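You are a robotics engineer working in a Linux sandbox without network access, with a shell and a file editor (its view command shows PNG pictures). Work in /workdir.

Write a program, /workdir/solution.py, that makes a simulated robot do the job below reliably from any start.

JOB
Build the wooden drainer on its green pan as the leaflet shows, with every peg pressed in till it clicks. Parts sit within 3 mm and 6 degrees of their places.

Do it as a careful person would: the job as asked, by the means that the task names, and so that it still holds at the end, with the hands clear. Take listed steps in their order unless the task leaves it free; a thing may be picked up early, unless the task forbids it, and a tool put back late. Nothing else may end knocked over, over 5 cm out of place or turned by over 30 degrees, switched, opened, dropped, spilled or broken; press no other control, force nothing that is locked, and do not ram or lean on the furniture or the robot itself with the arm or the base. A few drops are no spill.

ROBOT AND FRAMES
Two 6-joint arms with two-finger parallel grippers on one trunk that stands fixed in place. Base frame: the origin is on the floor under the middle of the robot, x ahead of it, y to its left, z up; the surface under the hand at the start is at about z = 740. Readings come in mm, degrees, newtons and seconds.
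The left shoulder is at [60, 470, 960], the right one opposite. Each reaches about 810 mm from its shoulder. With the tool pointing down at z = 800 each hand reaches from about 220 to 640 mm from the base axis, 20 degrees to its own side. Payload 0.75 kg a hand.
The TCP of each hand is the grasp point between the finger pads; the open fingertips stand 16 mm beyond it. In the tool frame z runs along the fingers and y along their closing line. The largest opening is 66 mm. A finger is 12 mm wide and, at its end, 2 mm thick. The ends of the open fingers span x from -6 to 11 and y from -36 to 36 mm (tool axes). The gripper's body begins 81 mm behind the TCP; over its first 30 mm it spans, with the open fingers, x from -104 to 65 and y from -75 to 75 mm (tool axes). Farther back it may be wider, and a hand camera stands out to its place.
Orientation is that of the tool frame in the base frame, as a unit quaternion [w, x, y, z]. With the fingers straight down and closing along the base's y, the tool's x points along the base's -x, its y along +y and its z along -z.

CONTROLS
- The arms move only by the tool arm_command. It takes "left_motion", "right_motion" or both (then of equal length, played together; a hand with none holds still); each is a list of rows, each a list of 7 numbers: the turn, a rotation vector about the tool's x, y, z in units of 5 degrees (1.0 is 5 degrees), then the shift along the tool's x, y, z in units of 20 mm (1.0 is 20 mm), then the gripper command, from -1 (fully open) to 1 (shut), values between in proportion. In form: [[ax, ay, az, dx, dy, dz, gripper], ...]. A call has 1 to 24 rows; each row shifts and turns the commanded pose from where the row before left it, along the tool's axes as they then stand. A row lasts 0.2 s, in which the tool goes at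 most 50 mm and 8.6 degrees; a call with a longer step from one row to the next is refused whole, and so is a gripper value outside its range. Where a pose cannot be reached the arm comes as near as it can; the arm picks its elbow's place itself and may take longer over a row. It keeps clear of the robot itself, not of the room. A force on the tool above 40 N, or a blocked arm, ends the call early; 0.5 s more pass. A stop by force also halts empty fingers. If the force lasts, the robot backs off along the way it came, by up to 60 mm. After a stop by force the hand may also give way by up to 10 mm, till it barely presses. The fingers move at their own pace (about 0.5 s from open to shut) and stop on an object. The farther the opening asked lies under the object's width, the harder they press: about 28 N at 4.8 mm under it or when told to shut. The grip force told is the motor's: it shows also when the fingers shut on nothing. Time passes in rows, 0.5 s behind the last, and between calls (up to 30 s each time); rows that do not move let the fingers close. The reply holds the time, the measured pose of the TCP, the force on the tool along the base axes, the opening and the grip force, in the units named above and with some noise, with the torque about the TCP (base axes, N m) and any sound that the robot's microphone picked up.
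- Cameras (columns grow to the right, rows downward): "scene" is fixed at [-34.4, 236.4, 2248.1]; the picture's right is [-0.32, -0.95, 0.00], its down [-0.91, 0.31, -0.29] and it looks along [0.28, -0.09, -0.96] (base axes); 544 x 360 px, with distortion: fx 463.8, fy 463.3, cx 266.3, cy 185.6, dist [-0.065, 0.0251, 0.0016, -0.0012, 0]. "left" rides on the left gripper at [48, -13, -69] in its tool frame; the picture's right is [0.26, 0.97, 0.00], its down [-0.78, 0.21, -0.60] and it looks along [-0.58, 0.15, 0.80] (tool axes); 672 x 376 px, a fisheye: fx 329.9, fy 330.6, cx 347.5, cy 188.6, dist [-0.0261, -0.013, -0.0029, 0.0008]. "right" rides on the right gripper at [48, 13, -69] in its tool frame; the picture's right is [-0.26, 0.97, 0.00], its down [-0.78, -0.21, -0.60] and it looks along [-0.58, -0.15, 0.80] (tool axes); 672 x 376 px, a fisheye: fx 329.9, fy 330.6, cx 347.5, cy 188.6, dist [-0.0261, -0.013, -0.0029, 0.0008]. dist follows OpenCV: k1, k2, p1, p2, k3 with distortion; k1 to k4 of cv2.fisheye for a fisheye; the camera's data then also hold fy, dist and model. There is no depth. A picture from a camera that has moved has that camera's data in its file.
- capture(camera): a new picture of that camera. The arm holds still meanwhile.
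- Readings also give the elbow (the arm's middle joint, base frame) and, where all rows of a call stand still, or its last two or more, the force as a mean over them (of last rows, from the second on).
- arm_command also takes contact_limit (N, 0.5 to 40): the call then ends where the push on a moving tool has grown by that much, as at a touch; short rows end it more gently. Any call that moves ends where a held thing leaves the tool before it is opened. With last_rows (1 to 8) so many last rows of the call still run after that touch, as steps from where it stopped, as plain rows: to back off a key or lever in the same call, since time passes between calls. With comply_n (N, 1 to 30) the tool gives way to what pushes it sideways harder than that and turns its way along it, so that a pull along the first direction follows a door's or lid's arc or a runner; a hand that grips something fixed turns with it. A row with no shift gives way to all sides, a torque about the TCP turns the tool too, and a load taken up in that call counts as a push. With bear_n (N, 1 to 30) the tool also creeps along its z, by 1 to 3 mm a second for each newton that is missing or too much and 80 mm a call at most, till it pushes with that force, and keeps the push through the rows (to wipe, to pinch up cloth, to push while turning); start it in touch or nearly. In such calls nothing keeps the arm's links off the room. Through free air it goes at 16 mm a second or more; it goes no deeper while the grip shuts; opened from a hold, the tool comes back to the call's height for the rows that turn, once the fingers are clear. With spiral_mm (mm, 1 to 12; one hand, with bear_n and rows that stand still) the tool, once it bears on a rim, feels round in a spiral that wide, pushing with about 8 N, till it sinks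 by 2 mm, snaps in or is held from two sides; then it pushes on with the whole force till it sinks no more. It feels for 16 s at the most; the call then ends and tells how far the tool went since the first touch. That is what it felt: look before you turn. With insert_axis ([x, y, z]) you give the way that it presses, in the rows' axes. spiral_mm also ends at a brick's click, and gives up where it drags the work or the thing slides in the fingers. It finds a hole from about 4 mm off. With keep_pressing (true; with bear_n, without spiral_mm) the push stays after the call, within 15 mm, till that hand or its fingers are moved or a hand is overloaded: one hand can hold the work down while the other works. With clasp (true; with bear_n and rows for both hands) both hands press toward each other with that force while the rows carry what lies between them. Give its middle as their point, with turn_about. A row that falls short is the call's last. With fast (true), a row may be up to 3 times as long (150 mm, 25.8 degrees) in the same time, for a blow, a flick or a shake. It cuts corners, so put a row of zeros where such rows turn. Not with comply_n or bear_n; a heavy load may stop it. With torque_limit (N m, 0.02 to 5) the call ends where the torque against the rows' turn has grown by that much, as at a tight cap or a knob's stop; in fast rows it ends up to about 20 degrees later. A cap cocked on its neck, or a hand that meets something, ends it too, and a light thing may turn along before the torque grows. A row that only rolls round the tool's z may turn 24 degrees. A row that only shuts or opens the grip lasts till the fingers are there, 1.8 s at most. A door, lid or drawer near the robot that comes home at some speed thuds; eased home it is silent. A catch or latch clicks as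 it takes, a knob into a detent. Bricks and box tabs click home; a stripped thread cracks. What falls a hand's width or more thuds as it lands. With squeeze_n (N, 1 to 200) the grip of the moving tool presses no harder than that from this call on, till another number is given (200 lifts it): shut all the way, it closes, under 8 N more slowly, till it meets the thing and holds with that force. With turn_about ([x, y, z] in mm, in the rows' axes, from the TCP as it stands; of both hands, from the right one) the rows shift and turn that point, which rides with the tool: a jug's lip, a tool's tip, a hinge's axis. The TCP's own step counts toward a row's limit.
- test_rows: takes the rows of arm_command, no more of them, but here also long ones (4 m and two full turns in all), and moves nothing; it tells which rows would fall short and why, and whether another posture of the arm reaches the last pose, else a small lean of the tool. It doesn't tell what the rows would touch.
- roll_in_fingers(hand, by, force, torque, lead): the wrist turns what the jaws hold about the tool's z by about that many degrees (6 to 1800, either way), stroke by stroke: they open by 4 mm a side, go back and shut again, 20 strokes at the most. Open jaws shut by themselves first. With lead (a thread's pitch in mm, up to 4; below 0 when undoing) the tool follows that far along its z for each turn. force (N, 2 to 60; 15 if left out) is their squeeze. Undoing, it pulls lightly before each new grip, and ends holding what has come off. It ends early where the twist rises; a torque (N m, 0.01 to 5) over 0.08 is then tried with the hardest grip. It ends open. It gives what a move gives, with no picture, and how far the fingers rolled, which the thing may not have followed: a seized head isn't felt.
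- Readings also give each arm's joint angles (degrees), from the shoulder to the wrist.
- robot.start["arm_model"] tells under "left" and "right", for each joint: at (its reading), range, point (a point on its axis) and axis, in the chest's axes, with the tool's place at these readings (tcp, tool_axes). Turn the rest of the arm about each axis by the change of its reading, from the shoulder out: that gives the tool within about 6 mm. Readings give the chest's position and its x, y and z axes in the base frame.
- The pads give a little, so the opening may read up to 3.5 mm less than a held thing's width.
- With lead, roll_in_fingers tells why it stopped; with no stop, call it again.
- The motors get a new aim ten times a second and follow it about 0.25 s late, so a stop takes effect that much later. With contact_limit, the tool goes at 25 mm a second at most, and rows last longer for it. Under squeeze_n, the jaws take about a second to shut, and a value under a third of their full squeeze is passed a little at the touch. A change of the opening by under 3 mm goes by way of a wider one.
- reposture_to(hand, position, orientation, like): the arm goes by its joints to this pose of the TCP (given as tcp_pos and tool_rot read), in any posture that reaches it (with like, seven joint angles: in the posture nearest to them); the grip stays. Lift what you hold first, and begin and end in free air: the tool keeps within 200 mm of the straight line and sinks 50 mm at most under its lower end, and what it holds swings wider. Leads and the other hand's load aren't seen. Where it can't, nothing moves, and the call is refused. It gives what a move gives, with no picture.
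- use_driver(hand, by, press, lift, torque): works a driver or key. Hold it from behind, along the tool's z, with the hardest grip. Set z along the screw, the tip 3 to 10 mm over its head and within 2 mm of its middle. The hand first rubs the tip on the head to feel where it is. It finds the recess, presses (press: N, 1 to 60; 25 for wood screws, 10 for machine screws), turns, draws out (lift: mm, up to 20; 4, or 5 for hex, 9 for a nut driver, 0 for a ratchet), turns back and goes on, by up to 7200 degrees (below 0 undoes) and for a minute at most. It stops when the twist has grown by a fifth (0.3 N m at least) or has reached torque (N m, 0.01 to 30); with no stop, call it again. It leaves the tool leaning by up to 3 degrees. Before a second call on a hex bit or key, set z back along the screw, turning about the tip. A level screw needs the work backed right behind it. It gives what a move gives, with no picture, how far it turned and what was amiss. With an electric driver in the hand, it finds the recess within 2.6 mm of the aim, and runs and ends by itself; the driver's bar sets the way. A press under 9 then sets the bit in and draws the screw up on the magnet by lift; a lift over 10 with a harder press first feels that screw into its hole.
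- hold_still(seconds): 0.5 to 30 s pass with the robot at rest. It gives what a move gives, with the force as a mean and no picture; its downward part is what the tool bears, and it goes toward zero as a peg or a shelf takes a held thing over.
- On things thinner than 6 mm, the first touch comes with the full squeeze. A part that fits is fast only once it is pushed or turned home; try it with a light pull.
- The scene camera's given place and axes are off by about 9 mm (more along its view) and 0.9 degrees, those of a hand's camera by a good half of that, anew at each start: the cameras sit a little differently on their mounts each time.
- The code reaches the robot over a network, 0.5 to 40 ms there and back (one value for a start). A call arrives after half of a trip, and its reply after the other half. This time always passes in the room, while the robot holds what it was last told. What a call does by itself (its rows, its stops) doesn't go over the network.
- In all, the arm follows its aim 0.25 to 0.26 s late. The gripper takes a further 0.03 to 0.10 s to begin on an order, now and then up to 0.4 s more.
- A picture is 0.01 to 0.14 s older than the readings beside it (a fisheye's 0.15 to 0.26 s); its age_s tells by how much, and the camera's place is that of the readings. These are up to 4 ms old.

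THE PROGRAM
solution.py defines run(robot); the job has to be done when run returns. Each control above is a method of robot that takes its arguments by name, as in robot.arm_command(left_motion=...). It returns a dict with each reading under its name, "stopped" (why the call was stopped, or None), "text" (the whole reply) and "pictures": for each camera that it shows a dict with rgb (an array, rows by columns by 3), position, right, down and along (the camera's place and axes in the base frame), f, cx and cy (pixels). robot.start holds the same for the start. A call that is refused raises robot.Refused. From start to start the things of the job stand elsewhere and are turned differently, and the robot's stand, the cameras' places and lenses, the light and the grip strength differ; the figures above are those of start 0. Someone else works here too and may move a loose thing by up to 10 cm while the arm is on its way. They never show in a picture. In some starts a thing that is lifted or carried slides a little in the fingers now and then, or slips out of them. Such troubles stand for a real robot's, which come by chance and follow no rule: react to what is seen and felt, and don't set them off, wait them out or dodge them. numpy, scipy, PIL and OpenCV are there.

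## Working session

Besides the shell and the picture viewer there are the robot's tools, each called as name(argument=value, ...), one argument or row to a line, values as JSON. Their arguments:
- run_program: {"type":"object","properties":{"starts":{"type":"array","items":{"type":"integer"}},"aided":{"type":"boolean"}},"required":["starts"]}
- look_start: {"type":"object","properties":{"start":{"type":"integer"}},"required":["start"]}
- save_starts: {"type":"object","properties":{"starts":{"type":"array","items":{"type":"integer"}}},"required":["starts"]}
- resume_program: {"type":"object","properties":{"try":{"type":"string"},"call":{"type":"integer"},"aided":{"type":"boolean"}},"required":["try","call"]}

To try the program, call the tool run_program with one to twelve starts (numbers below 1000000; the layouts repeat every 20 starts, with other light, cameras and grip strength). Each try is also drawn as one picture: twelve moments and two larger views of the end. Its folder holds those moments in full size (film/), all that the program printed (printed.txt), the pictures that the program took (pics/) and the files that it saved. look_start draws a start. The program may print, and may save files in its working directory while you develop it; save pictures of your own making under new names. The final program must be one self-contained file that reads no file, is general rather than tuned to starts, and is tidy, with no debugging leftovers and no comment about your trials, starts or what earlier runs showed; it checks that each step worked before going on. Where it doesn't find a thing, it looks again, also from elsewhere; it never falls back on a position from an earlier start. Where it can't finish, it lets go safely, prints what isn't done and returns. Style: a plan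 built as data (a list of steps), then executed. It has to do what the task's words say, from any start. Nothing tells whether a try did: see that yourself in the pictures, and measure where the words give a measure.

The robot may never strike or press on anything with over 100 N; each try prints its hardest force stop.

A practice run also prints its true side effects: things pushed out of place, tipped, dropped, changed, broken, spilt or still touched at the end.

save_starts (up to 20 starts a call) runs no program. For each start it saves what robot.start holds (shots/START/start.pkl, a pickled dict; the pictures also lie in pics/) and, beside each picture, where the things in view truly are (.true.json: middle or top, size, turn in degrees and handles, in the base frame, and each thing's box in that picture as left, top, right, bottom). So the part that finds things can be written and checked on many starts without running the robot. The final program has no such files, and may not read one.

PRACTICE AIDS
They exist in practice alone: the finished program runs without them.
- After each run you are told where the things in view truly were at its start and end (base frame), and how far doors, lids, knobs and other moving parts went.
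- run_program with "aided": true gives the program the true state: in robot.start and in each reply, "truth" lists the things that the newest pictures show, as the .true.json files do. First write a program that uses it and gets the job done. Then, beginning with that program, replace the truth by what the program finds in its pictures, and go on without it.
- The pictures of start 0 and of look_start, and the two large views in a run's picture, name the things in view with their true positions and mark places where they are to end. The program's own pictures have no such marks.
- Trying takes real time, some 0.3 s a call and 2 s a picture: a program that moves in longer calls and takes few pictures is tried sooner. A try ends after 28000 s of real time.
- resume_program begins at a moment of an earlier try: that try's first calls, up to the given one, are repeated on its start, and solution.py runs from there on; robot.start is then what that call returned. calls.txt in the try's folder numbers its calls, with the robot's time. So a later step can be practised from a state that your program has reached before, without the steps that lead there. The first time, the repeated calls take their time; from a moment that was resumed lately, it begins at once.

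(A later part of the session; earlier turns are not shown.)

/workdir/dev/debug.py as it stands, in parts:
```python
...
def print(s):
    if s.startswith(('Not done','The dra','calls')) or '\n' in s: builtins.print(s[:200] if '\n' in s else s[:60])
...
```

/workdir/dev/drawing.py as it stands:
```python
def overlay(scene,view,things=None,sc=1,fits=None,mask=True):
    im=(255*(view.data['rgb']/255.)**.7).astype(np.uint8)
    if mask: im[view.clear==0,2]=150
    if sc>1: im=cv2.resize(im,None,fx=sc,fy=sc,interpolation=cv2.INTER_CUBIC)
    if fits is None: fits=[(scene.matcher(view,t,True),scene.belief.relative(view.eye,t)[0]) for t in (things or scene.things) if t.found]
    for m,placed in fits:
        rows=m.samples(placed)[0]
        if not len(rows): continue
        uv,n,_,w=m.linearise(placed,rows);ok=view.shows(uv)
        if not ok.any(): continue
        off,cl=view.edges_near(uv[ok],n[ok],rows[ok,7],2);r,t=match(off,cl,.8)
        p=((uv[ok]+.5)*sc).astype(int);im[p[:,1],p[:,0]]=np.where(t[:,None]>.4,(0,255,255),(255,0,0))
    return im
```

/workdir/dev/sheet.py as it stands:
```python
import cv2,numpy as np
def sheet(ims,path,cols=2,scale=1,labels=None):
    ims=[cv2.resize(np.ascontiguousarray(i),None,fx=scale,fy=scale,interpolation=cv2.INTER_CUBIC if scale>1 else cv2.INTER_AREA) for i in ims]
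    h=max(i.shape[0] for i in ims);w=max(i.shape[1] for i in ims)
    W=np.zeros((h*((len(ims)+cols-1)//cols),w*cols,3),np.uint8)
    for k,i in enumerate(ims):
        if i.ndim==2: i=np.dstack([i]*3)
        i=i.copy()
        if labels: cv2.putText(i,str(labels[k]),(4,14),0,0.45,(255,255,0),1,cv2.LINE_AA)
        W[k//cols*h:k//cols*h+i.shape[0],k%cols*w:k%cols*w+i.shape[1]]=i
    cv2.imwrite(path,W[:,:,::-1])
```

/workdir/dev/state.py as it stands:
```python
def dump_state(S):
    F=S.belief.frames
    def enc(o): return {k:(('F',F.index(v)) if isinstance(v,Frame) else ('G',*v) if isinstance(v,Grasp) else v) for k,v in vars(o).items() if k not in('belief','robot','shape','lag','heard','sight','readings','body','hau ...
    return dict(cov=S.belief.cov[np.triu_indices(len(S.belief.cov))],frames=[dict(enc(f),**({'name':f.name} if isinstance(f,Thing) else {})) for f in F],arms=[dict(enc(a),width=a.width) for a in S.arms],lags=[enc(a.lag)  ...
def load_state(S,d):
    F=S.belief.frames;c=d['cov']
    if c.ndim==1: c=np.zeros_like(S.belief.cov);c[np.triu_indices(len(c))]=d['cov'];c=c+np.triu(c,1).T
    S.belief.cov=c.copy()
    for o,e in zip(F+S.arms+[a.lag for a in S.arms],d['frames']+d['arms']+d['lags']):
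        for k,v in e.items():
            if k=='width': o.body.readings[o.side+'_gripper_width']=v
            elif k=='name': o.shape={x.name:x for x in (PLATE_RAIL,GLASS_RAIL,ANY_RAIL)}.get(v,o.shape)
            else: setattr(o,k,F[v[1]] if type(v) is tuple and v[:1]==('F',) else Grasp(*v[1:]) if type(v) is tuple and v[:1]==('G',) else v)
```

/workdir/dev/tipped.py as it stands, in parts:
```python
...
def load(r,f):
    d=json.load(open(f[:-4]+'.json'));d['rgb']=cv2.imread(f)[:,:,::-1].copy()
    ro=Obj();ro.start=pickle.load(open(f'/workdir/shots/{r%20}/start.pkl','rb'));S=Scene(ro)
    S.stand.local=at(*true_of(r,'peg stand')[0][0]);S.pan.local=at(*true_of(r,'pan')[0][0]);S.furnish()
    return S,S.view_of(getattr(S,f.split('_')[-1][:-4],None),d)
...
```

View /workdir/view/a.png

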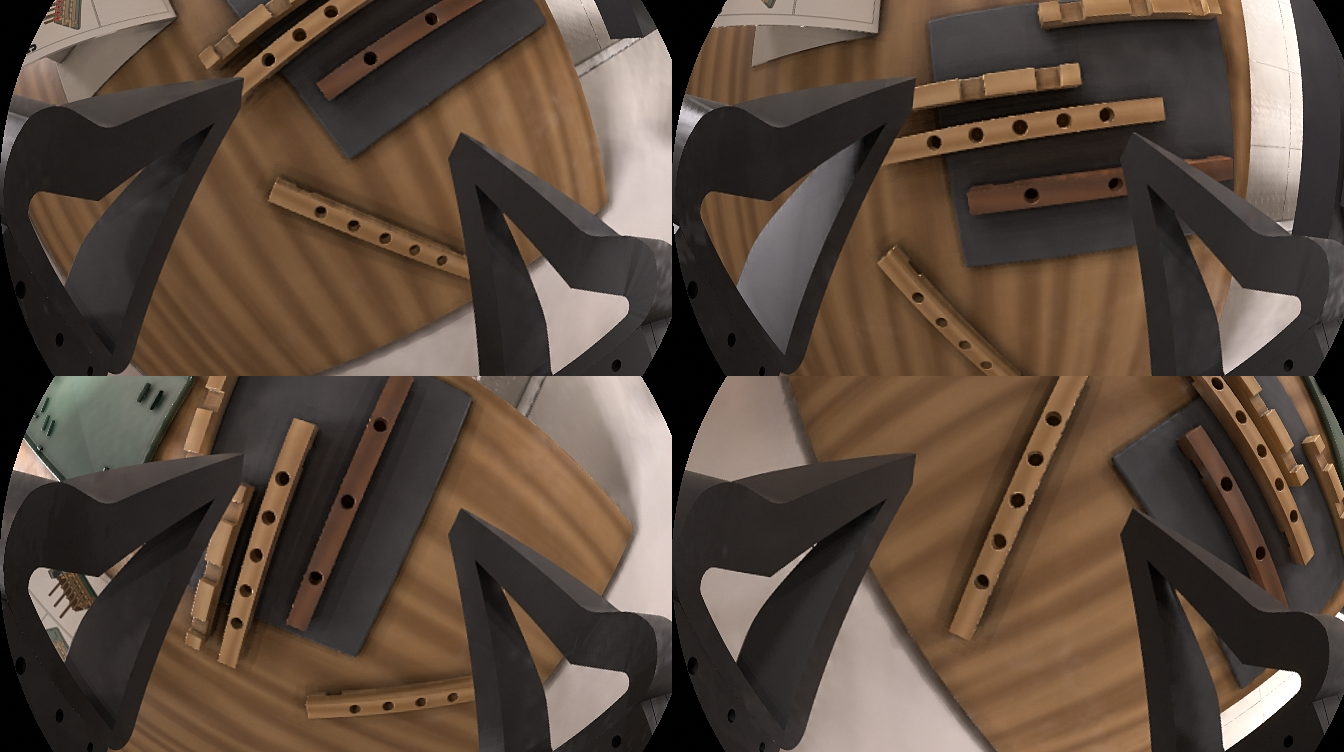

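```bash
cd /workdir && cat dev/fake.py dev/lib.py dev/ov.py; cat runs/040_start139/pics/175_left.json; echo; cat runs/040_start139/pics/065_scene.json; nproc; python - <<'E'
import pickle
d=pickle.load(open('/workdir/shots/19/start.pkl','rb'));print({k:(v if k!='pictures' and k!='arm_model' and k!='text' else '..') for k,v in d.items()});print({k:v for k,v in d['pictures']['left'].items() if k!='rgb'})
E
```

```text
# perfect world without vision: tests logic and planning
exec(open('/workdir/dev/lib.py').read())
class Fake:
    class Refused(Exception): pass
    def __init__(s,n):
        s.n=n;s.start=pickle.load(open(f'/workdir/shots/{n}/start.pkl','rb'));s.T={};s.w={};s.hold={};s.calls=0;s.t=0;s.minroom=99
        for k in SHOULDERS:
            w,x,y,z=s.start[k+'_tool_rot'];s.T[k]=pose(Rotation.from_quat([x,y,z,w]).as_matrix(),s.start[k+'_tcp_pos']);s.w[k]=66;s.hold[k]=0
    def arm_command(s,**kw):
        s.calls+=1
        for k in SHOULDERS:
            for r in kw.get(k+'_motion',[]):
                assert norm(np.array(r[:3]))*5<8.6 and norm(np.array(r[3:6]))*20<50 and abs(r[6])<=1
                s.T[k]=s.T[k]@stepped(np.array(r[:6])*(5,5,5,20,20,20));o=(1-r[6])*33;s.w[k]=max(o,s.hold[k]);s.t+=.2
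                s.minroom=min(s.minroom,joint_room(joints_for(shifted(s.T[k],-np.array(SHOULDERS[k])))))
        s.t+=.5;r={'stopped':None,'text':'click','time_s':s.t}
        for k in SHOULDERS:
            r[k+'_tool_rot']=np.roll(Rotation.from_matrix(s.T[k][:3,:3]).as_quat(),1);r[k+'_tcp_pos']=s.T[k][:3,3];r[k+'_gripper_width']=s.w[k]
        return r
FRICTION[:]=1e-6;STIFFNESS[:]=1e12
Lag.learn=lambda *a:pose()
def _cap(S,arm=None): S.body.robot.calls+=1;v=Obj();v.eye=arm.eye if arm else S.overhead;return v
Scene.capture=_cap;Scene.track=lambda *a,**k:True
def _survey(W):
    S=W.scene
    for t,x in zip(S.rails,(GLASS_RAIL,PLATE_RAIL,PLATE_RAIL)): t.shape=x
    for n in('pan','peg stand','pot','bearer','plate rail','glass rail'):
        for t,(c,y,tl) in zip([t for t in S.things if t.name==n],true_of(S.body.robot.n,n)): t.local=pose(rz(y)@rx(90*(tl>45)),c)
    for t in S.things: t.found=True
    for a in S.arms: W.park(a)
def _find(W,things):
    if not W.scene.stand.found: _survey(W)
Scout.plate_likeness=lambda s,r:float(r.shape is PLATE_RAIL);Scout.find=_find;Scout.study=lambda *a:0
_sl=Worker.slide_pan
def _slide(W,d): OUT.append(f'slide{d:.0f} ');return _sl(W,d)
Worker.slide_pan=_slide
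_sz=Worker.seize
def _seize(W,arm,thing,grasp,*a): W.scene.body.robot.hold[arm.side]=grasp.width;OUT.append(arm.side[0]);return _sz(W,arm,thing,grasp,*a)
Worker.seize=_seize
_rl=Worker.release
def _rel(W,arm,*a): OUT.append(f'{angle_between(arm.tool.world()[:3,2],-EZ):.0f} ');W.scene.body.robot.hold[arm.side]=0;return _rl(arm,*a)
Worker.release=_rel
OUT=[]
_vt=Planner.vantage
def _van(P,*a,**k): r=_vt(P,*a,**k);OUT.append(f'({r[0]:.0f})'*int(r[0]>4.5));return r
Planner.vantage=_van
def _tr(s,*a): OUT.append(f'<{a[0]}>' if f'<{a[0]}>' not in OUT else '!');Exception.__init__(s,*a)
Trouble.__init__=_tr
def log(*a): pass
def dump_state(S): return 0
class DBG: n=0
def job(n):
    import traceback,io,contextlib
    OUT.clear();r=Fake(n);t0=time.process_time();os.chdir('/tmp');b=io.StringIO()
    try:
        with contextlib.redirect_stdout(b): (globals().get('experiment') or run)(r)
    except Trouble: pass
    except Exception: OUT.append(traceback.format_exc(-1)[-300:])
    return f'{n} cpu{time.process_time()-t0:.0f} t{r.t:.0f} c{r.calls} room{r.minroom:.0f} '+''.join(OUT)[:900]
if __name__=='__main__':
    from multiprocessing import Pool
    A=sys.argv[1:]
    if A and not A[0].isdigit(): exec(open(f'/workdir/dev/{A.pop(0)}.py').read())
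    print('\n'.join(Pool(2).map(job,list(map(int,A)) or range(20),1)))
import sys,pickle,json,time,glob,os; sys.path.insert(0,'/workdir/dev')
for _f in sorted(glob.glob('/workdir/src/*.py')): exec(compile(open(_f).read(),_f,'exec'))
from sheet import sheet
np.set_printoptions(suppress=True,precision=2,linewidth=200)
exec(open('/workdir/dev/drawing.py').read())
def unpack(r):
    r=dict(r);r['pictures']={k:dict(p,rgb=cv2.imdecode(p['rgb'],1)) for k,p in r['pictures'].items()};return r
class Obj: pass
def survey(s):
    L=pickle.load(open(f'/workdir/data/survey{s}.pkl','rb'));r=Obj();r.start=unpack(L[0][1]);return r,L[1:18]
def truths(s):
    seen={}
    for c in ['scene','left','right']:
        for t in json.load(open(f'/workdir/shots/{s%20}/pics/000_{c}.true.json'))['things']: seen[(t['name'],tuple(t['centre']))]=t
    return list(seen.values())
KEY={'pan':'pan','bearer':'bearer','plate rail':'plate rail','glass rail':'glass rail','pot':'cutlery','divider':'divider'}
def true_of(s,name):
    T=truths(s)
    if name=='peg stand':
        c=[t for t in T if 'divider' in t['name']][0]['centre'];return [(np.array([c[0]-157,c[1]-62,748]),0,0)]
    return [(np.array(t['centre']),t['yaw']+90*(name in('bearer','pot')),t['tilt']) for t in T if KEY[name] in t['name']]
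def survey_view(s,want):
    r,L=survey(s);S=Scene(r);k=-1
    for e in L:
        if e[0]=='move': getattr(S,e[1]).read(e[5]);continue
        k+=1;v=S.view_of(getattr(S,e[1],None),unpack(e[2])['pictures'][e[1]])
        if k==want: return S,v
def rundir(r): return sorted(glob.glob(f'/workdir/runs/{r}*'),key=len)[0]
def shots_of(r): return sorted(int(os.path.basename(f)[:-4]) for f in glob.glob(rundir(r)+'/ov/*.pkl'))
def shot(r,n,after=False):
    """scene and view at capture n (or the last one before it); after: belief as the program left it"""
    d=rundir(r);K=shots_of(r);n=max(k for k in K if k<=n)
    P=sorted([f for f in glob.glob(d+'/pics/*.png')],key=lambda f:int(os.path.basename(f).split('_')[0]))[-len(K):]
    rec=pickle.load(open(f'{d}/ov/{n}.pkl','rb'));st,side,data=rec[:3];data['rgb']=cv2.imread(P[K.index(n)])[:,:,::-1].copy()
    ro=Obj();ro.start=pickle.load(open('/workdir/shots/0/start.pkl','rb'));S=Scene(ro);load_state(S,rec[3] if after and len(rec)>3 else st)
    for a in S.arms: a.calibrations=9
    v=S.view_of(getattr(S,side) if side else None,data);v.n=n;return S,v
exec(open('/workdir/dev/state.py').read())
def seats_of(S):
    seats=leaflet_seats(S.pan);used=[]
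    for s in seats:
        if not all(s.supports): continue
        t=min([t for t in S.things if t.shape is s.shape],key=lambda t:norm((t.world()-s.pose())[:3,3]))
        if norm((t.world()-s.pose())[:3,3])<15: s.thing=t
    return {s.name.replace(' of the','').replace(' rail',''):s for s in seats}
def wrap(a,p=360.): return (a+p/2)%p-p/2
# ov.py RUN n[r|b][@x,y,zoom] ...   r: raw, b: belief before the picture
exec(open('/workdir/dev/lib.py').read())
if os.path.exists('/workdir/view/a.png'): os.remove('/workdir/view/a.png')
R=sys.argv[1];L=[];I=[]
for n in sys.argv[2:]:
    if ':' in n: R,n=n.split(':')
    n,_,z=n.partition('@');x,y,sc=map(int,z.split(',')) if z else (336,188,1)
    S,v=shot(R,int(n.rstrip('rb')),not n.endswith('b'));L.append(v.n);im=overlay(S,v,sc=sc,mask=False,fits=[] if n.endswith('r') else None)
    if z: im=np.pad(im,((188,188),(224,224),(0,0)))[y*sc:y*sc+376,x*sc:x*sc+448]
    I.append(im)
sheet(I,'/workdir/view/a.png',min(1344//max(i.shape[1] for i in I),len(I)),1,L)
{"position": [375.6, 324.1, 900.5], "right": [-0.3785, 0.9249, -0.035], "down": [0.7129, 0.3154, 0.6264], "along": [0.5904, 0.2121, -0.7787], "f": 329.9, "cx": 347.5, "cy": 188.6, "fy": 330.6, "dist": [-0.0261, -0.013, -0.0029, 0.0008], "model": "fisheye", "age_s": 0.17}
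{"position": [-392.9, 631.6, 2253.4], "right": [-0.4895, -0.872, 0.0], "down": [-0.7209, 0.4047, -0.5626], "along": [0.4905, -0.2754, -0.8268], "f": 463.8, "cx": 266.3, "cy": 185.6, "fy": 463.3, "dist": [-0.065, 0.0251, 0.0016, -0.0012, 0], "model": "radial", "age_s": 0.065}2
{'stopped': None, 'text': '..', 'time_s': 0.0, 'left_tcp_pos': [277.8, 83.0, 1068.7], 'left_tool_rot': [-0.004, 0.0, 1.0, 0.005], 'left_contact_force': [0.3, -0.5, 0.5], 'left_wrist_torque': [-0.02, -0.02, 0.0], 'left_gripper_width': 66.1, 'left_grip_force': 0.1, 'left_joint angles': [60.6, 18.0, 0.0, 64.0, 0.1, 98.7, 60.5], 'left_elbow': [133.0, 339.4, 1227.6], 'right_tcp_pos': [325.6, -139.6, 1012.3], 'right_tool_rot': [-0.004, -0.001, 1.0, -0.004], 'right_contact_force': [-0.3, 1.0, -0.5], 'right_wrist_torque': [-0.02, 0.0, 0.0], 'right_gripper_width': 66.0, 'right_grip_force': 0.1, 'right_joint angles': [51.2, 13.4, 0.0, 81.6, 0.0, 85.7, 51.1], 'right_elbow': [139.2, -367.3, 1235.3], 'chest position': [-0.1, 0.0, 960.1], 'chest axes': [[1.0, 0.0, 0.0], [0.0, 1.0, 0.0], [0.0, 0.0, 1.0]], 'pictures': '..', 'arm_model': '..'}
{'position': array([ 230.5,   69.6, 1138.4]), 'right': array([-0.2552,  0.9668,  0.0135]), 'down': array([0.7801, 0.1976, 0.5936]), 'along': array([ 0.5712,  0.162 , -0.8046]), 'f': 329.9, 'cx': 347.5, 'cy': 188.6, 'fy': 330.6, 'dist': array([-0.0261, -0.013 , -0.0029,  0.0008]), 'model': 'fisheye', 'age_s': 0.177}
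```

```bash
cd /workdir && cat src/d_belief.py src/f_fit.py
```

```text
# ---------------------------------------------------------------- kinematics
# Poses here are measured from the arm's shoulder.

SHOULDERS = {"left": (60.0, 470.0, 960.0), "right": (60.0, -470.0, 960.0)}
UPPER_ARM, FOREARM, HAND = np.array([59.6, 0.0, 300.0]), 300.0, 199.8
JOINT_LOW = np.array([-100.0, -60.0, 34.0, -168.0, 14.0, -168.0])
JOINT_HIGH = np.array([100.0, 64.0, 165.0, 168.0, 120.0, 168.0])


def chain(joints):
    """The frames of upper arm, forearm, wrist and tool."""
    waist, shoulder, elbow, roll, bend, spin = np.moveaxis(np.asarray(joints, float), -1, 0)
    upper = pose(rz(waist) @ ry(shoulder))
    fore = upper @ pose(ry(elbow - 90) @ rx(roll), UPPER_ARM)
    wrist = fore @ pose(ry(bend) @ rx(spin), FOREARM * EX)
    return upper, fore, wrist, wrist @ pose(ry(90), HAND * EX)


def joints_for(tool):
    """The joint angles that reach a tool pose, or a stretched arm that points there."""
    wrist = tool[..., :3, 3] - HAND * tool[..., :3, 2]
    upper, span = norm(UPPER_ARM), norm(wrist)

    def corner(near, far):
        return np.degrees(np.arccos(np.clip((near ** 2 + span ** 2 - far ** 2) / (2 * near * span), -1, 1)))

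    waist, lean = heading(wrist), angle_between(wrist, EZ)
    shoulder = lean - corner(upper, FOREARM) - angle_between(UPPER_ARM, EZ)
    pitch = lean + corner(FOREARM, upper)
    hand = ry(90 - pitch) @ rz(-waist) @ tool[..., :3, :3] @ ry(-90)
    wrist_angles = np.degrees([np.arctan2(hand[..., 1, 0], -hand[..., 2, 0]), np.arccos(np.clip(hand[..., 0, 0], -1, 1)),
                               np.arctan2(hand[..., 0, 1], hand[..., 0, 2])])
    return np.stack([waist, shoulder, pitch - shoulder, *wrist_angles], -1)


def joint_slopes(joints):
    """The tool's step, in its own axes, for one degree of each joint."""
    upper, fore, wrist, tool = chain(joints)
    axes = np.array([EZ, upper[:3, 1], upper[:3, 1], fore[:3, 0], fore[:3, 1], wrist[:3, 0]])
    levers = tool[:3, 3] - np.array([link[:3, 3] for link in (upper, upper, fore, fore, wrist, wrist)])
    return np.c_[axes @ tool[:3, :3], np.cross(axes, levers) @ tool[:3, :3] * RAD].T


def joint_room(joints):
    return np.minimum(joints - JOINT_LOW, JOINT_HIGH - joints).min(-1)


# ---------------------------------------------------------------- belief

class Belief:
    """One Kalman filter over the errors of all frames: arms, cameras and things."""

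    def __init__(self):
        self.frames, self.cov = [], np.zeros((0, 0))

    def add(self, frame):
        self.frames.append(frame)
        self.cov = np.pad(self.cov, (0, 6))
        return slice(len(self.cov) - 6, len(self.cov))

    def state(self):
        return self.cov.copy(), [dict(vars(frame)) for frame in self.frames]

    def restore(self, state):
        self.cov = state[0].copy()
        for frame, values in zip(self.frames, state[1]):
            vars(frame).update(values)

    def relative(self, viewer, frame):
        """The frame as seen from the viewer: its pose, its slope over all errors and its covariance."""
        world = frame.world()
        slope = adjoint(inverse(world)) @ (frame.slope() - viewer.slope())
        return inverse(viewer.world()) @ world, slope, slope @ self.cov @ slope.T

    def fuse(self, viewer, frame, measured, info, pull, floor):
        """Takes in a measured relative pose, with its information, the pull left at it and its least error."""
        total = np.zeros(len(self.cov))
        for _ in range(4):
            expected, slope, cov = self.relative(viewer, frame)
            gain = self.cov @ slope.T @ np.linalg.inv(np.eye(6) + info @ (cov + floor))
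            steps = gain @ (pull + info @ (step_of(inverse(expected) @ measured) + slope @ total)) - total
            total += steps
            for each in self.frames:
                each.correct(steps[each.index])
            if abs(steps).max() < 0.5:
                break
        self.cov -= gain @ info @ (slope @ self.cov)
        self.cov = (self.cov + self.cov.T) / 2


class Frame:
    """An uncertain pose that rides on its parent."""

    def __init__(self, belief, parent, local, sigma):
        self.belief, self.index = belief, belief.add(self)
        self.put(parent, local, sigma)

    def put(self, parent, local, sigma, pivot=np.eye(4)):
        """Sets the frame anew; from now on its doubts are steps of the pivot, given in its own axes."""
        self.parent, self.local, self.pivot = parent, local, pivot
        self.doubt(sigma, keep=0.0)

    def doubt(self, sigma, keep=1.0):
        cov = self.belief.cov
        cov[self.index] *= keep
        cov[:, self.index] *= keep
        cov[self.index, self.index] += spread(sigma, self.pivot)

    def world(self):
        return self.parent.world() @ self.local if self.parent else self.local

    def slope(self):
        slope = self.parent.slope() if self.parent else np.zeros((6, len(self.belief.cov)))
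        slope[:, self.index] = adjoint(self.world()) @ self.own_slope()
        return slope

    def own_slope(self):
        return np.eye(6)

    def correct(self, step):
        self.local = self.local @ stepped(step)

    def relabel(self, turned):
        """Names the axes of a symmetric thing another way."""
        self.local, self.pivot = self.local @ turned, inverse(turned) @ self.pivot
        cov, change = self.belief.cov, adjoint(inverse(turned))
        cov[self.index] = change @ cov[self.index]
        cov[:, self.index] = cov[:, self.index] @ change.T

    def rides_on(self, frame):
        return self is frame or (self.parent is not None and self.parent.rides_on(frame))


class Linkage(Frame):
    """The tool as the joints place it; its errors are the offsets of their readings."""

    def __init__(self, belief, parent, sigma):
        super().__init__(belief, parent, pose(), sigma)
        self.joints, self.offsets = np.zeros(6), np.zeros(6)

    def own_slope(self):
        return joint_slopes(self.joints + self.offsets)

    def correct(self, step):
        self.offsets = self.offsets + step
        self.local = chain(self.joints + self.offsets)[-1]
# ---------------------------------------------------------------- matching shapes with a picture

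Fit = namedtuple("Fit", "placed info pull floor score seen share")


class Matcher:
    """Fits a rigid group of bodies to a view.

    Bodies are (shape, pose in the group's frame), blockers (shape, pose in the camera's
    frame), and "placed" is always the group's pose in the camera's frame.
    """

    def __init__(self, view, bodies, blockers=()):
        self.view, self.bodies, self.blockers = view, bodies, list(blockers)

    def samples(self, placed):
        """The edge samples that no body hides, and the weight that they have without the blockers."""
        rows = []
        for shape, local in self.bodies:
            edges = shape.edges(inverse(placed @ local)[:3, 3])
            rows.append(np.c_[apply(local, edges[:, :3]), edges[:, 3:6] @ local[:3, :3].T, edges[:, 6:]])
        rows = self.unhidden(np.vstack(rows), placed, [(shape, placed @ local) for shape, local in self.bodies])
        ahead = unit(apply(placed, rows[:, :3]))[:, 2] > 0.4
        return self.unhidden(rows[ahead], placed, self.blockers), rows[:, 6].sum()

    @staticmethod
    def unhidden(rows, placed, blockers):
        for shape, where in blockers:
            back = inverse(where)
            rows = rows[~shape.hides(back[:3, 3], apply(back @ placed, rows[:, :3]))]
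        return rows

    def linearise(self, placed, rows):
        """Pixels, edge normals, the pixels' slopes over a step of the group, and weights."""
        points = apply(placed, rows[:, :3])
        uv = self.view.project(points)
        by_shift = np.stack([self.view.project(points + 0.01 * axis) - uv for axis in placed[:3, :3].T], -1) / 0.01
        tangents = np.einsum("nij,nj->ni", by_shift, rows[:, 3:6])
        slopes = np.concatenate([-by_shift @ skew(rows[:, :3]) * RAD, by_shift], -1)
        return uv, unit(tangents[:, ::-1] * (1, -1)), slopes, rows[:, 6] * np.minimum(norm(tangents) / 4, 1)

    def fit(self, placed, cov):
        """The best fit within the covariance, or None where too little can be seen."""
        rows = self.samples(placed)[0]
        uv, normals, slopes, weights = self.linearise(placed, rows)
        shown = self.view.shows(uv)
        if weights[shown].sum() < 6:
            return None
        vague = np.sqrt(np.einsum("nij,jk,nik->n", slopes[shown], cov, slopes[shown]).mean())
        starts = [np.zeros(6)]
        if vague > 2.5:
            near = weights * (abs(uv - (self.view.width / 2, self.view.height / 2))
                              < np.array([self.view.width, self.view.height]) / 2 + vague).all(1)
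            starts = starts * int(vague < 8) + self.search(uv, normals, slopes, near, cov, vague)
        results = [self.refine(placed, cov, start) for start in starts]
        return max(results, key=lambda result: result[0])[1]

    def search(self, uv, normals, slopes, weights, cov, vague):
        """A few unlike steps that lay the edges on edges of the picture."""
        random = np.random.default_rng(0)
        bins = direction_bins(normals)
        odds = weights / np.sqrt(np.bincount(bins, weights, BINS) + 0.03 * weights.sum())[bins]
        chosen = np.searchsorted(np.cumsum(odds), (np.arange(200) + 0.5) / 200 * odds.sum())
        root = np.linalg.cholesky(cov)
        moves = (slopes[chosen] @ root).reshape(-1, 6).T
        tries = random.normal(size=(int(np.clip(20 * vague ** 2, 600, 5000)), 6)) * 1.2
        for reach in [r for r in (8, 4) if r < vague] + [2, 2]:
            spots = uv[chosen] + (tries @ moves).reshape(len(tries), -1, 2)
            scores = self.view.edge_map(reach)[(bins[chosen],) + self.view.pixels(spots)].mean(1)
            best = tries[np.argsort(0.002 * norm(tries) ** 2 - scores)[:30]]
            scatter = np.linalg.cholesky(np.linalg.inv(moves @ moves.T / 200 / (0.4 * reach) ** 2 + 4 * np.eye(6)))
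            tries = np.vstack([best, np.repeat(best, 30, 0) + random.normal(size=(900, 6)) @ scatter.T])
        kept = []
        for one in best:
            if all(abs((one - other) @ moves).max() > 5 for other in kept):
                kept.append(one)
        return [root @ one for one in kept[:2]]

    def refine(self, expected, cov, step):
        prior = np.linalg.inv(cov)
        for reach, blur, afresh in ((6, 2.5, True), (4, 1.3, False), (2, 0.8, True)):
            placed = expected @ stepped(step)
            if afresh:
                rows, whole = self.samples(placed)
                rows = rows[self.view.shows(self.view.project(apply(placed, rows[:, :3])))]
                if len(rows) < 6:
                    return -np.inf, None
            uv, normals, slopes, weights = self.linearise(placed, rows)
            slopes = np.einsum("ni,nij->nj", normals, slopes)
            offsets, clear = self.view.edges_near(uv, normals, rows[:, 7], reach)
            change = np.zeros(6)
            for _ in range(6):
                miss, trust = match(offsets - (slopes @ change)[:, None], clear, blur)
                weighted = slopes.T * (trust * weights / (2 * blur) ** 2)
                info = weighted @ slopes
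                pull = weighted @ miss + info @ (step + change)
                change = np.linalg.solve(info + prior, pull) - step
            step = step_of(stepped(step) @ stepped(change))
        placed, readable = expected @ stepped(step), np.where(self.view.glare[self.view.pixels(uv)], 0.3 + 0.7 * trust, 1)
        fit = Fit(placed, info, pull - info @ np.linalg.solve(info + prior, pull),
                  self.floor(placed, rows, uv, normals, trust * weights + 1e-9),
                  self.score(rows, weights * readable, trust), weights.sum(), rows[:, 6] @ np.sqrt(readable) / whole)
        return fit.score * min(1, fit.seen / 20) - 0.003 * step @ prior @ step, fit

    @staticmethod
    def score(rows, weights, trust):
        """The share of edges borne out, with extra weight on those across the weakest axis."""
        across = weights[:, None] * (1 - unit(rows[:, 3:6]) ** 2)
        overall = trust @ weights / weights.sum()
        return np.sqrt(overall * ((trust @ across + 2 * overall) / (across.sum(0) + 2)).min())

    def tint_match(self, placed):
        """From 0.6 to 1, how well the colour of the first body suits it."""
        shape, local = self.bodies[0]
        uv = self.view.project(apply(placed @ local, shape.core()))
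        uv = uv[self.view.shows(uv)]
        if shape.tint is None or not len(uv):
            return 1.0
        tint = np.median(np.log(self.view.colours(uv[None])[0].clip(0) + 3) @ [[1, 1], [0, -2], [-1, 1]], 0)
        return max(0.6, 1 - abs(tint - np.clip(tint, *shape.tint)) @ (1, 2))

    def floor(self, placed, rows, uv, normals, weights):
        """The error of a fit that more samples would not lessen."""
        middle = np.average(rows[:, :3], 0, weights)
        ray = middle - inverse(placed)[:3, 3]
        extent = np.sqrt(np.average((normals * (uv - np.average(uv, 0, weights))).sum(1) ** 2, 0, weights))
        cov = np.diag(np.repeat([0.1 + 6 / (extent + 5), 0.1 + norm(ray) / 1500], 3) ** 2)
        edge_error = 1.2 if self.bodies[0][0].round else 0.25
        cov[3:, 3:] += np.outer(ray, ray) * (0.002 + edge_error / (extent + 1)) ** 2
        return adjoint(at(*middle)) @ cov @ adjoint(at(*middle)).T


def template(bodies, rest, count=80):
    """Points and headings of the top edges of a resting group, with the rarer headings favoured."""
    rows = []
    for shape, local in bodies:
        where = rest @ local
        edges = shape.edges(apply(inverse(where), where[:3, 3] + 1e4 * EZ))
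        points, tangents = apply(where, edges[:, :3]), unit(edges[:, 3:6] @ where[:3, :3].T)
        top = points[:, 2].max(initial=0)
        keep = (points[:, 2] > top - 5) & (abs(tangents[:, 2]) < 0.5)
        rows.append(np.c_[points[:, :2], np.full(len(points), round(top)), heading(tangents), edges[:, 6]][keep])
    rows = np.vstack(rows)
    sector = np.round(rows[:, 3] / 90).astype(int) % 2
    odds = np.cumsum(rows[:, 4] / np.sqrt(np.bincount(sector, rows[:, 4])[sector]))
    rows = rows[np.searchsorted(odds, (np.arange(count) + 0.5) / count * odds[-1])]
    return rows[:, :3], rows[:, 3]


def proposals(view, bodies, rest, yaws, low, high, count=40):
    """Poses, between the corners low and high, at which the top edges of the resting group show best."""
    cell, headings = 3.0, 12
    camera, edge_map = view.eye.world(), view.edge_map(3 if view.fisheye else 1)
    points, directions = template(bodies, rest)
    rim = int(norm(points[:, :2]).max() / cell) + 2
    nx, ny = ((np.asarray(high) - low) / cell).astype(int) + 1
    x, y = np.meshgrid(low[0] + cell * np.arange(-rim, nx + rim), low[1] + cell * np.arange(-rim, ny + rim), indexing="ij")
    layers = {}
    for z in set(points[:, 2]):
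        ground = apply(inverse(camera), np.stack([x, y, np.full_like(x, z)], -1))
        uv = view.project(ground)
        by_x, by_y = ((view.project(ground + camera[axis, :3]) - uv).astype(np.float32) for axis in (0, 1))
        pixels = view.pixels(uv)
        for k, a in enumerate(np.arange(headings) * np.pi / headings):
            across = (direction_bins(by_x * float(np.cos(a)) + by_y * float(np.sin(a))) + BINS // 2) % BINS
            layers[z, k] = edge_map[(across,) + pixels]
    scores = np.zeros((len(yaws), nx, ny), np.float32)
    for total, yaw in zip(scores, yaws):
        cells = np.round(points @ rz(yaw)[:2].T / cell).astype(int) + rim
        for (i, j), z, k in zip(cells, points[:, 2], np.round((directions + yaw) * headings / 180) % headings):
            total += layers[z, k][i:i + nx, j:j + ny]
    best, found = scores.max(0), []
    for _ in range(count):
        i, j = np.unravel_index(best.argmax(), best.shape)
        found.append(pose(rz(yaws[scores[:, i, j].argmax()]), (low[0] + cell * i, low[1] + cell * j, 0)) @ rest)
        best[max(i - 5, 0):i + 6, max(j - 5, 0):j + 6] = -np.inf
    return found
```

save_starts(
  starts=[139,147],
)

```text
shots/139: start.pkl, pics/000_scene.true.json, pics/000_right.true.json, pics/000_left.true.json
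shots/147: start.pkl, pics/000_scene.true.json, pics/000_right.true.json, pics/000_left.true.json
```

```bash
cd /workdir && cat src/i_planner.py; cat dev/drawing.py dev/state.py
```

```text
# ---------------------------------------------------------------- planning

Option = namedtuple("Option", "cost arm grasp turned joints", defaults=(None, None))
Meeting = namedtuple("Meeting", "giver_joints grasp turned")
Way = namedtuple("Way", "cost start meetings place")
HANDOVER_COST = 1.5
BLIND_COST = 7.0
STAND_OFF, WALL_GAP, PAN_WALL = 60.0, 14.0, 99.5


def strain(joints):
    """How awkward a posture is; infinite beyond the joints' limits."""
    room = joint_room(joints)
    twist = (joints[..., 3] / 120) ** 2 + (joints[..., 5] / 220) ** 2
    elbow = ((joints[..., 2] - joints[..., 2].clip(52, 132)) / 12) ** 2 + (np.maximum(0, 44 - joints[..., 2]) / 6) ** 2
    return np.where(room < 0, np.inf, twist + elbow + np.maximum(0, 1 - room / 8) ** 2)


class Planner:
    """Chooses grasps, meeting places and routes that keep clear of everything known."""

    def __init__(self, scene):
        self.scene, self.setbacks = scene, 0

    def dice(self):
        """Chance that falls the same way each time, and another way after each setback."""
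        return np.random.default_rng(self.setbacks)

    def obstacles(self, ignore=(), arm=None):
        """Boxes of the room and the things, and of that arm if one is given."""
        boxes = self.scene.room + [box(thing.world(), *corners) for thing in self.scene.things
                                   if thing.found and thing not in ignore for corners in thing.shape.bulk]
        if arm:
            boxes += hand_and_arm(arm)
        return boxes

    @staticmethod
    def room_at(arm, joints, opening, boxes, load=None):
        _, fore, _, tool = arm.frames(joints)
        points, radii = hand_points(opening)
        if load:
            points = np.vstack([points, apply(load.local, lattice(-load.shape.half, load.shape.half, 12))])
            radii = np.pad(radii, (0, len(points) - len(radii)))
        points = np.concatenate([apply(tool, points), apply(fore, FOREARM_POINTS)], -2)
        return clearance(points, np.r_[radii, np.full(len(FOREARM_POINTS), 48.0)], boxes)

    def detours(self, arm, ends):
        """Waypoints between two postures: first ever farther above and behind the ends, then aside as well."""
        tools = arm.frames(ends)[-1]
        ways = np.stack([(EZ, EZ), unit((arm.base.local[:3, 3] - tools[:, :3, 3]) * (1, 1, 0)), -tools[:, :3, 2]], 1)
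        retreats = [(0, 0, 0), (30, 0, 0), (0, 0, 70), (70, 10, 0), (10, 110, 20), (120, 40, 0), (110, 130, 0), (190, 70, 0)]
        backed = []
        for pair in np.array(sorted(itertools.product(retreats, retreats), key=np.sum)):
            backed.append(np.where(pair.any(1)[:, None], arm.solve(shifted(tools, (pair[:, None] @ ways)[:, 0])), ends))
        yield from backed
        dice = self.dice()
        for reach in np.linspace(10, 40, 300):
            first, last = via = backed[dice.integers(40)].copy()
            yield np.array([first, (first + last) / 2 + reach * dice.normal(size=6), last])
            end = dice.integers(2)
            via[end] = arm.solve(shifted(tools[end], dice.normal((0, 0, 40), 3 * reach)))
            yield via

    def route(self, arm, goal):
        """A free joint path to the goal, or None; close by its ends it may be as tight as they are."""
        boxes, opening = self.obstacles([arm.load], self.scene.other(arm)), max(arm.opening, arm.width)
        ends = np.array([arm.joints, goal])
        end_room = self.room_at(arm, ends, opening, boxes, arm.load)
        for via in self.detours(arm, ends):
            path = joint_line(ends[0], *via.clip(JOINT_LOW, JOINT_HIGH), ends[1])
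            travelled = norm((path[:, None] - ends) * (8, 8, 6, 2, 3, 1))
            needed = np.minimum(18, (end_room - 1.5 + 0.15 * travelled).min(1))
            if all((self.room_at(arm, path[k::4], opening, boxes, arm.load) > needed[k::4]).all() for k in (0, 2, 1, 3)):
                return path
        return None

    def way_out(self, arm):
        """The straight move, up or back along the fingers, that frees a hand; None if it is free."""
        boxes, tool = self.obstacles([arm.load], self.scene.other(arm)), arm.tool.world()
        if self.room_at(arm, arm.joints, arm.width, boxes, arm.load) > 20:
            return None
        lengths = (40, 20) if not arm.load else (30 + ENTRY[arm.load.shape], 40, 20)
        offers = []
        for length, way in itertools.product(lengths, (EZ, -tool[:3, 2])):
            path = arm.line_to(shifted(tool, length * way))
            room = self.room_at(arm, path, arm.width, boxes, arm.load)
            if joint_room(path[-1]) > -2:
                offers.append((3 * room.min() + room[-1] + (way is EZ), path))
        return max(offers, key=lambda offer: offer[0], default=(0, None))[1]

    def vantage(self, arm, points, distance, slant, unlike=(), busy=()):
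        """Joints from which the hand's camera sees the points, from about that far and that much aslant.

        It avoids the rays tried before, and the busy boxes. The answer is its cost, the joints and the ray.
        """
        other, middle = self.scene.other(arm), points.mean(0)
        bearings, slants, rolls, distances = self.dice().uniform(
            (-130, -10, -180, 0.85 * distance), (130, 75, 180, distance + 220), (8000, 4)).T
        sights = rz(heading(middle - arm.base.local[:3, 3]) + bearings) @ ry(180 - slants) @ rz(rolls)
        rays = sights[:, :, 2]
        cameras = pose(sights @ rx(-11), middle - distances[:, None] * rays)
        joints = arm.solve(cameras @ inverse(arm.eye.local))
        costs = strain(joints) / 2 + ((slants - slant) / 30) ** 2 + ((distances - distance) / 90) ** 2 + (bearings * slants / 7000) ** 2
        for ray in unlike:
            costs += 3 * np.exp(-(angle_between(rays, ray) / 20) ** 2)
        boxes, best = self.obstacles([arm.load], other) + list(busy), (np.inf, None, None)
        order = np.flatnonzero(np.isfinite(costs))
        order = order[clearance(apply(arm.frames(joints[order])[-1], np.outer((-10, -100, -190), EZ)), 45, boxes) > 20]
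        shown = arm.sight.shows(arm.sight.project(apply(inverse(cameras[order]), points)))
        screens = [(block(half), inverse(frame)) for frame, half in self.obstacles([other.load], other) if frame[2, 3] > TABLE + 35]
        for cost, k, seen in sorted(zip(costs[order] + BLIND_COST * (1 - shown.mean(1)), order, shown)):
            if cost > best[0]:
                break
            if self.room_at(arm, joints[k], OPEN, boxes, arm.load) > 25:
                for screen, back in screens if busy else ():
                    seen = seen & ~screen.hides(apply(back, cameras[k, :3, 3]), apply(back, points))
                cost = costs[k] + BLIND_COST * (1 - seen.mean())
                best = min(best, (cost, joints[k], rays[k]), key=lambda offer: offer[0])
        return best

    def options(self, thing, where, arm, ways, lift, placing=False):
        """For each grasp, the easiest free posture that has the thing at this pose or a like one; best first."""
        turned = symmetries(thing.shape)
        boxes = self.obstacles([thing])
        tools = (where @ turned)[None] @ inverse(np.array([grasp.hold for grasp in ways]))[:, None]
        if placing:
            tools = shifted(tools, np.array([grasp.drop for grasp in ways])[:, None, None] * EZ)
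        joints = arm.solve(shifted(tools[:, :, None], np.outer((0, lift / 2, lift), EZ)))
        lean = angle_between(tools[..., :3, 2], -EZ)
        costs = strain(joints).max(-1) + np.where(lean < 65, (lean / (22 if placing else 35)) ** 2, np.inf)
        costs += self.dice().uniform(0, min(self.setbacks, 3), costs.shape)
        found = []
        for grasp, grasp_costs, postures in zip(ways, costs, joints):
            for k in np.argsort(grasp_costs)[:min(8, np.isfinite(grasp_costs).sum())]:
                room = self.room_at(arm, postures[k], min(OPEN, grasp.width + 6), boxes).min()
                if room > (-3 if arm.load else -1):
                    found.append(Option(grasp_costs[k] + grasp.cost / 2 + max(0, 2 - room) / 2, arm, grasp, turned[k], postures[k, 0]))
                    break
        return sorted(found, key=lambda option: option.cost)

    def best_way(self, thing, seat, lift):
        """The holds by which the thing gets to its seat most easily: their cost, the holds and the meetings between."""
        ways, arms, holder = grasps(thing.shape), self.scene.arms, self.scene.holder(thing)
        places = [option for arm in arms for option in self.options(thing, seat, arm, ways, lift, True)]
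        if holder:
            starts = [Option(0.0, holder, holder.grasp._replace(hold=thing.local))]
            places += [option._replace(cost=option.cost / 2 - 1)
                       for option in self.options(thing, seat, holder, [starts[0].grasp], lift, True)]
        else:
            starts = [option for arm in arms for option in self.options(thing, thing.world(), arm, ways, 35)]
        relays = {arm: [Option(0.0, arm, grasp) for grasp in relay_grasps(thing.shape)] for arm in arms}
        meetings, offers = {}, []
        for start, place in itertools.product(starts, places):
            counts = (1, 3) if start.arm is not place.arm else (0,) if start.grasp is place.grasp else (2, 4)
            offers += [(start.cost + place.cost + HANDOVER_COST * count, count, start, place) for count in counts]

        def meet(giver, taker):
            if (id(giver), id(taker)) not in meetings:
                meetings[id(giver), id(taker)] = self.meeting(thing, giver, taker)
            return meetings[id(giver), id(taker)]

        def link(giver, count, place):
            """The meetings of so many handovers that end with the placing hold."""
            for taker in [place] if count == 1 else relays[self.scene.other(giver.arm)]:
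                rest = meet(giver, taker) and ([] if count == 1 else link(taker, count - 1, place))
                if rest is not None:
                    return [meet(giver, taker)] + rest
            return None

        for cost, count, start, place in sorted(offers, key=lambda offer: offer[0]):
            found = link(start, count, place) if count else []
            if found is not None:
                return Way(cost, start, found, place)
        return None

    def meeting(self, thing, giver, taker):
        """Where the giver can hold the thing out, so that the taker gets its grasp."""
        turned, opening = symmetries(thing.shape), min(OPEN, taker.grasp.width + 14)
        takes = giver.grasp.hold @ turned @ inverse(taker.grasp.hold)
        apart = (norm(apply(takes, -90 * EZ) + 90 * EZ) > 100) & (norm(apply(takes, PINCH) - PINCH) > 17)
        turned, takes = turned[apart], takes[apart]
        if not len(takes):
            return None
        hand = [box(pose(), *corners) for corners in HAND_BOXES] + finger_boxes(pose(), giver.grasp.width + 6)
        points, radii = hand_points(opening)
        room = clearance(apply(takes, points), radii, hand)
        free = room > max(3.5 - min(self.setbacks, 2), min(room.max(), 15) - 2)
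        turned, takes = turned[free], takes[free]
        if not len(takes):
            return None
        dice = self.dice()
        spots = dice.uniform((-40, -120, TABLE + 130), (70, 120, TABLE + 290), (1500, 3)) + self.scene.stand.local[0, 3] * EX
        tools = pose(Rotation.random(len(spots), dice).as_matrix(), spots) @ inverse(giver.grasp.hold)
        approach = pose(position=np.outer((0, -STAND_OFF), EZ))
        giving = giver.arm.solve(tools[:, None] @ approach)
        costs = strain(giving).sum(-1) + (norm(giving[:, 0] - giver.arm.joints) / 200) ** 2 + (spots[:, 2] - TABLE) / 300
        best = np.argsort(costs)[:200]
        tools, giving = tools[best], giving[best]
        taking = taker.arm.solve(tools[:, None, None] @ takes[None, :, None] @ approach)
        costs = costs[best, None] + strain(taking).sum(-1)
        boxes = self.obstacles([thing])
        for i, k in zip(*np.unravel_index(np.argsort(costs, None)[:min(60, np.isfinite(costs).sum())], costs.shape)):
            limbs = arm_boxes(giver.arm.frames(giving[i, 0]))[:2]
            if (self.room_at(giver.arm, giving[i], OPEN, boxes).min() > 20
                    and self.room_at(taker.arm, taking[i, k], OPEN, boxes + limbs).min() > 20
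                    and clearance(apply(tools[i] @ giver.grasp.hold, thing.shape.core()), 6, boxes) > 20):
                return Meeting(giving[i, 0], taker.grasp, turned[k])
        return None

    def room_to_draw(self):
        """How far the pan can be drawn toward the robot before it meets a thing or the table's edge."""
        pan, stand = self.scene.pan, self.scene.stand
        boxes = [box(thing.world(), -thing.shape.half, thing.shape.half) for thing in self.scene.things if not thing.rides_on(pan)]
        pulls = np.arange(0, 130, 5)
        points = apply(shifted(pan.world(), -np.outer(pulls, self.near_wall()[:3, 0])), lattice(-PAN.half, PAN.half, 15))
        room = clearance(points, 0, boxes)
        free = (room > min(10, room[0] - 1)) & (points[..., 0].min(1) > self.scene.table[0, 0] + 5)
        return pulls[np.logical_and.accumulate(free)].max(initial=0)

    def near_wall(self):
        """A frame in the pan's wall toward the robot, with x pointing into the pan."""
        pan = self.scene.pan.world()
        side = np.sign(pan[0, 1])
        return pan @ pose(rz(90 * side), (-10, -PAN_WALL * side, PAN_FLOOR + 1.5))

    def shove(self, distance):
        """The arm, and its tool's pose from the near wall, for sliding the pan that far away with both fingertips.

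        They push at the nearest rail, and pull at the inside of the wall.
        """
        pan, wall, offers = self.scene.pan, self.near_wall(), []
        moved = [thing for thing in self.scene.things if thing.rides_on(pan)]
        rail_side = PAN_WALL - RAIL_PITCH - PLATE_RAIL.half[1]
        tips, leans = ((rail_side - WALL_GAP, 0, 16), (25, 32, 40, 50)) if distance > 0 else ((WALL_GAP, 0, 0), (0, 10, 20, 30))
        for arm, lean, roll in itertools.product(self.scene.arms, leans, (0, 180)):
            touch = pose(ry(-lean) @ DOWN @ rz(roll), tips) @ at(*-FINGERTIP)
            joints = arm.solve(wall @ pose(position=[(0, 0, 40), (0, 0, 0), (distance, 0, 0), (distance, 0, 40)]) @ touch)
            room = min(self.room_at(arm, joints[:2], OPEN, self.obstacles([pan])).min(),
                       self.room_at(arm, joints[2:], OPEN, self.obstacles(moved)).min())
            if room > 0 and np.isfinite(strain(joints).max()):
                offers.append((strain(joints).max() + lean / 25, arm, touch))
        if not offers:
            raise Trouble("no hand gets at the pan to slide it")
        return min(offers, key=lambda offer: offer[0])[1:]

    def free_spot(self, arm):
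        """A pose of the tool at which its load just touches the table, clear of the other things."""
        load, dice = arm.load, self.dice()
        spots = np.c_[dice.uniform(*self.scene.table + [(90, 100), (-90, -100)], (400, 2)), np.zeros(400)]
        upright = rz(dice.uniform(0, 360, 400)) @ swing(load.world()[:3, 2], EZ) @ load.world()[:3, :3]
        tools = np.vstack([pose(upright, spots) @ inverse(load.local), pose(rz(dice.uniform(0, 360, 400)) @ DOWN, spots)])
        points = np.vstack([apply(load.local, lattice(-load.shape.half, load.shape.half, 1000)), hand_points(arm.width)[0]])
        tools = shifted(tools, np.outer(TABLE + 2 - apply(tools, points)[..., 2].min(1), EZ))
        boxes = self.obstacles([load])[1:]
        for tool in tools[joint_room(arm.solve(shifted(tools, STAND_OFF * EZ))) > 10]:
            if self.room_at(arm, arm.solve(tool), OPEN, boxes, load) > 12:
                return tool
        raise Trouble(f"no place is free for the {load.name}")
def overlay(scene,view,things=None,sc=1,fits=None,mask=True):
    im=(255*(view.data['rgb']/255.)**.7).astype(np.uint8)
    if mask: im[view.clear==0,2]=150
    if sc>1: im=cv2.resize(im,None,fx=sc,fy=sc,interpolation=cv2.INTER_CUBIC)
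    if fits is None: fits=[(scene.matcher(view,t,True),scene.belief.relative(view.eye,t)[0]) for t in (things or scene.things) if t.found]
    for m,placed in fits:
        rows=m.samples(placed)[0]
        if not len(rows): continue
        uv,n,_,w=m.linearise(placed,rows);ok=view.shows(uv)
        if not ok.any(): continue
        off,cl=view.edges_near(uv[ok],n[ok],rows[ok,7],2);r,t=match(off,cl,.8)
        p=((uv[ok]+.5)*sc).astype(int);im[p[:,1],p[:,0]]=np.where(t[:,None]>.4,(0,255,255),(255,0,0))
    return im
def dump_state(S):
    F=S.belief.frames
    def enc(o): return {k:(('F',F.index(v)) if isinstance(v,Frame) else ('G',*v) if isinstance(v,Grasp) else v) for k,v in vars(o).items() if k not in('belief','robot','shape','lag','heard','sight','readings','body','haunts')}
    return dict(cov=S.belief.cov[np.triu_indices(len(S.belief.cov))],frames=[dict(enc(f),**({'name':f.name} if isinstance(f,Thing) else {})) for f in F],arms=[dict(enc(a),width=a.width) for a in S.arms],lags=[enc(a.lag) for a in S.arms])
def load_state(S,d):
    F=S.belief.frames;c=d['cov']
    if c.ndim==1: c=np.zeros_like(S.belief.cov);c[np.triu_indices(len(c))]=d['cov'];c=c+np.triu(c,1).T
    S.belief.cov=c.copy()
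    for o,e in zip(F+S.arms+[a.lag for a in S.arms],d['frames']+d['arms']+d['lags']):
        for k,v in e.items():
            if k=='width': o.body.readings[o.side+'_gripper_width']=v
            elif k=='name': o.shape={x.name:x for x in (PLATE_RAIL,GLASS_RAIL,ANY_RAIL)}.get(v,o.shape)
            else: setattr(o,k,F[v[1]] if type(v) is tuple and v[:1]==('F',) else Grasp(*v[1:]) if type(v) is tuple and v[:1]==('G',) else v)
```

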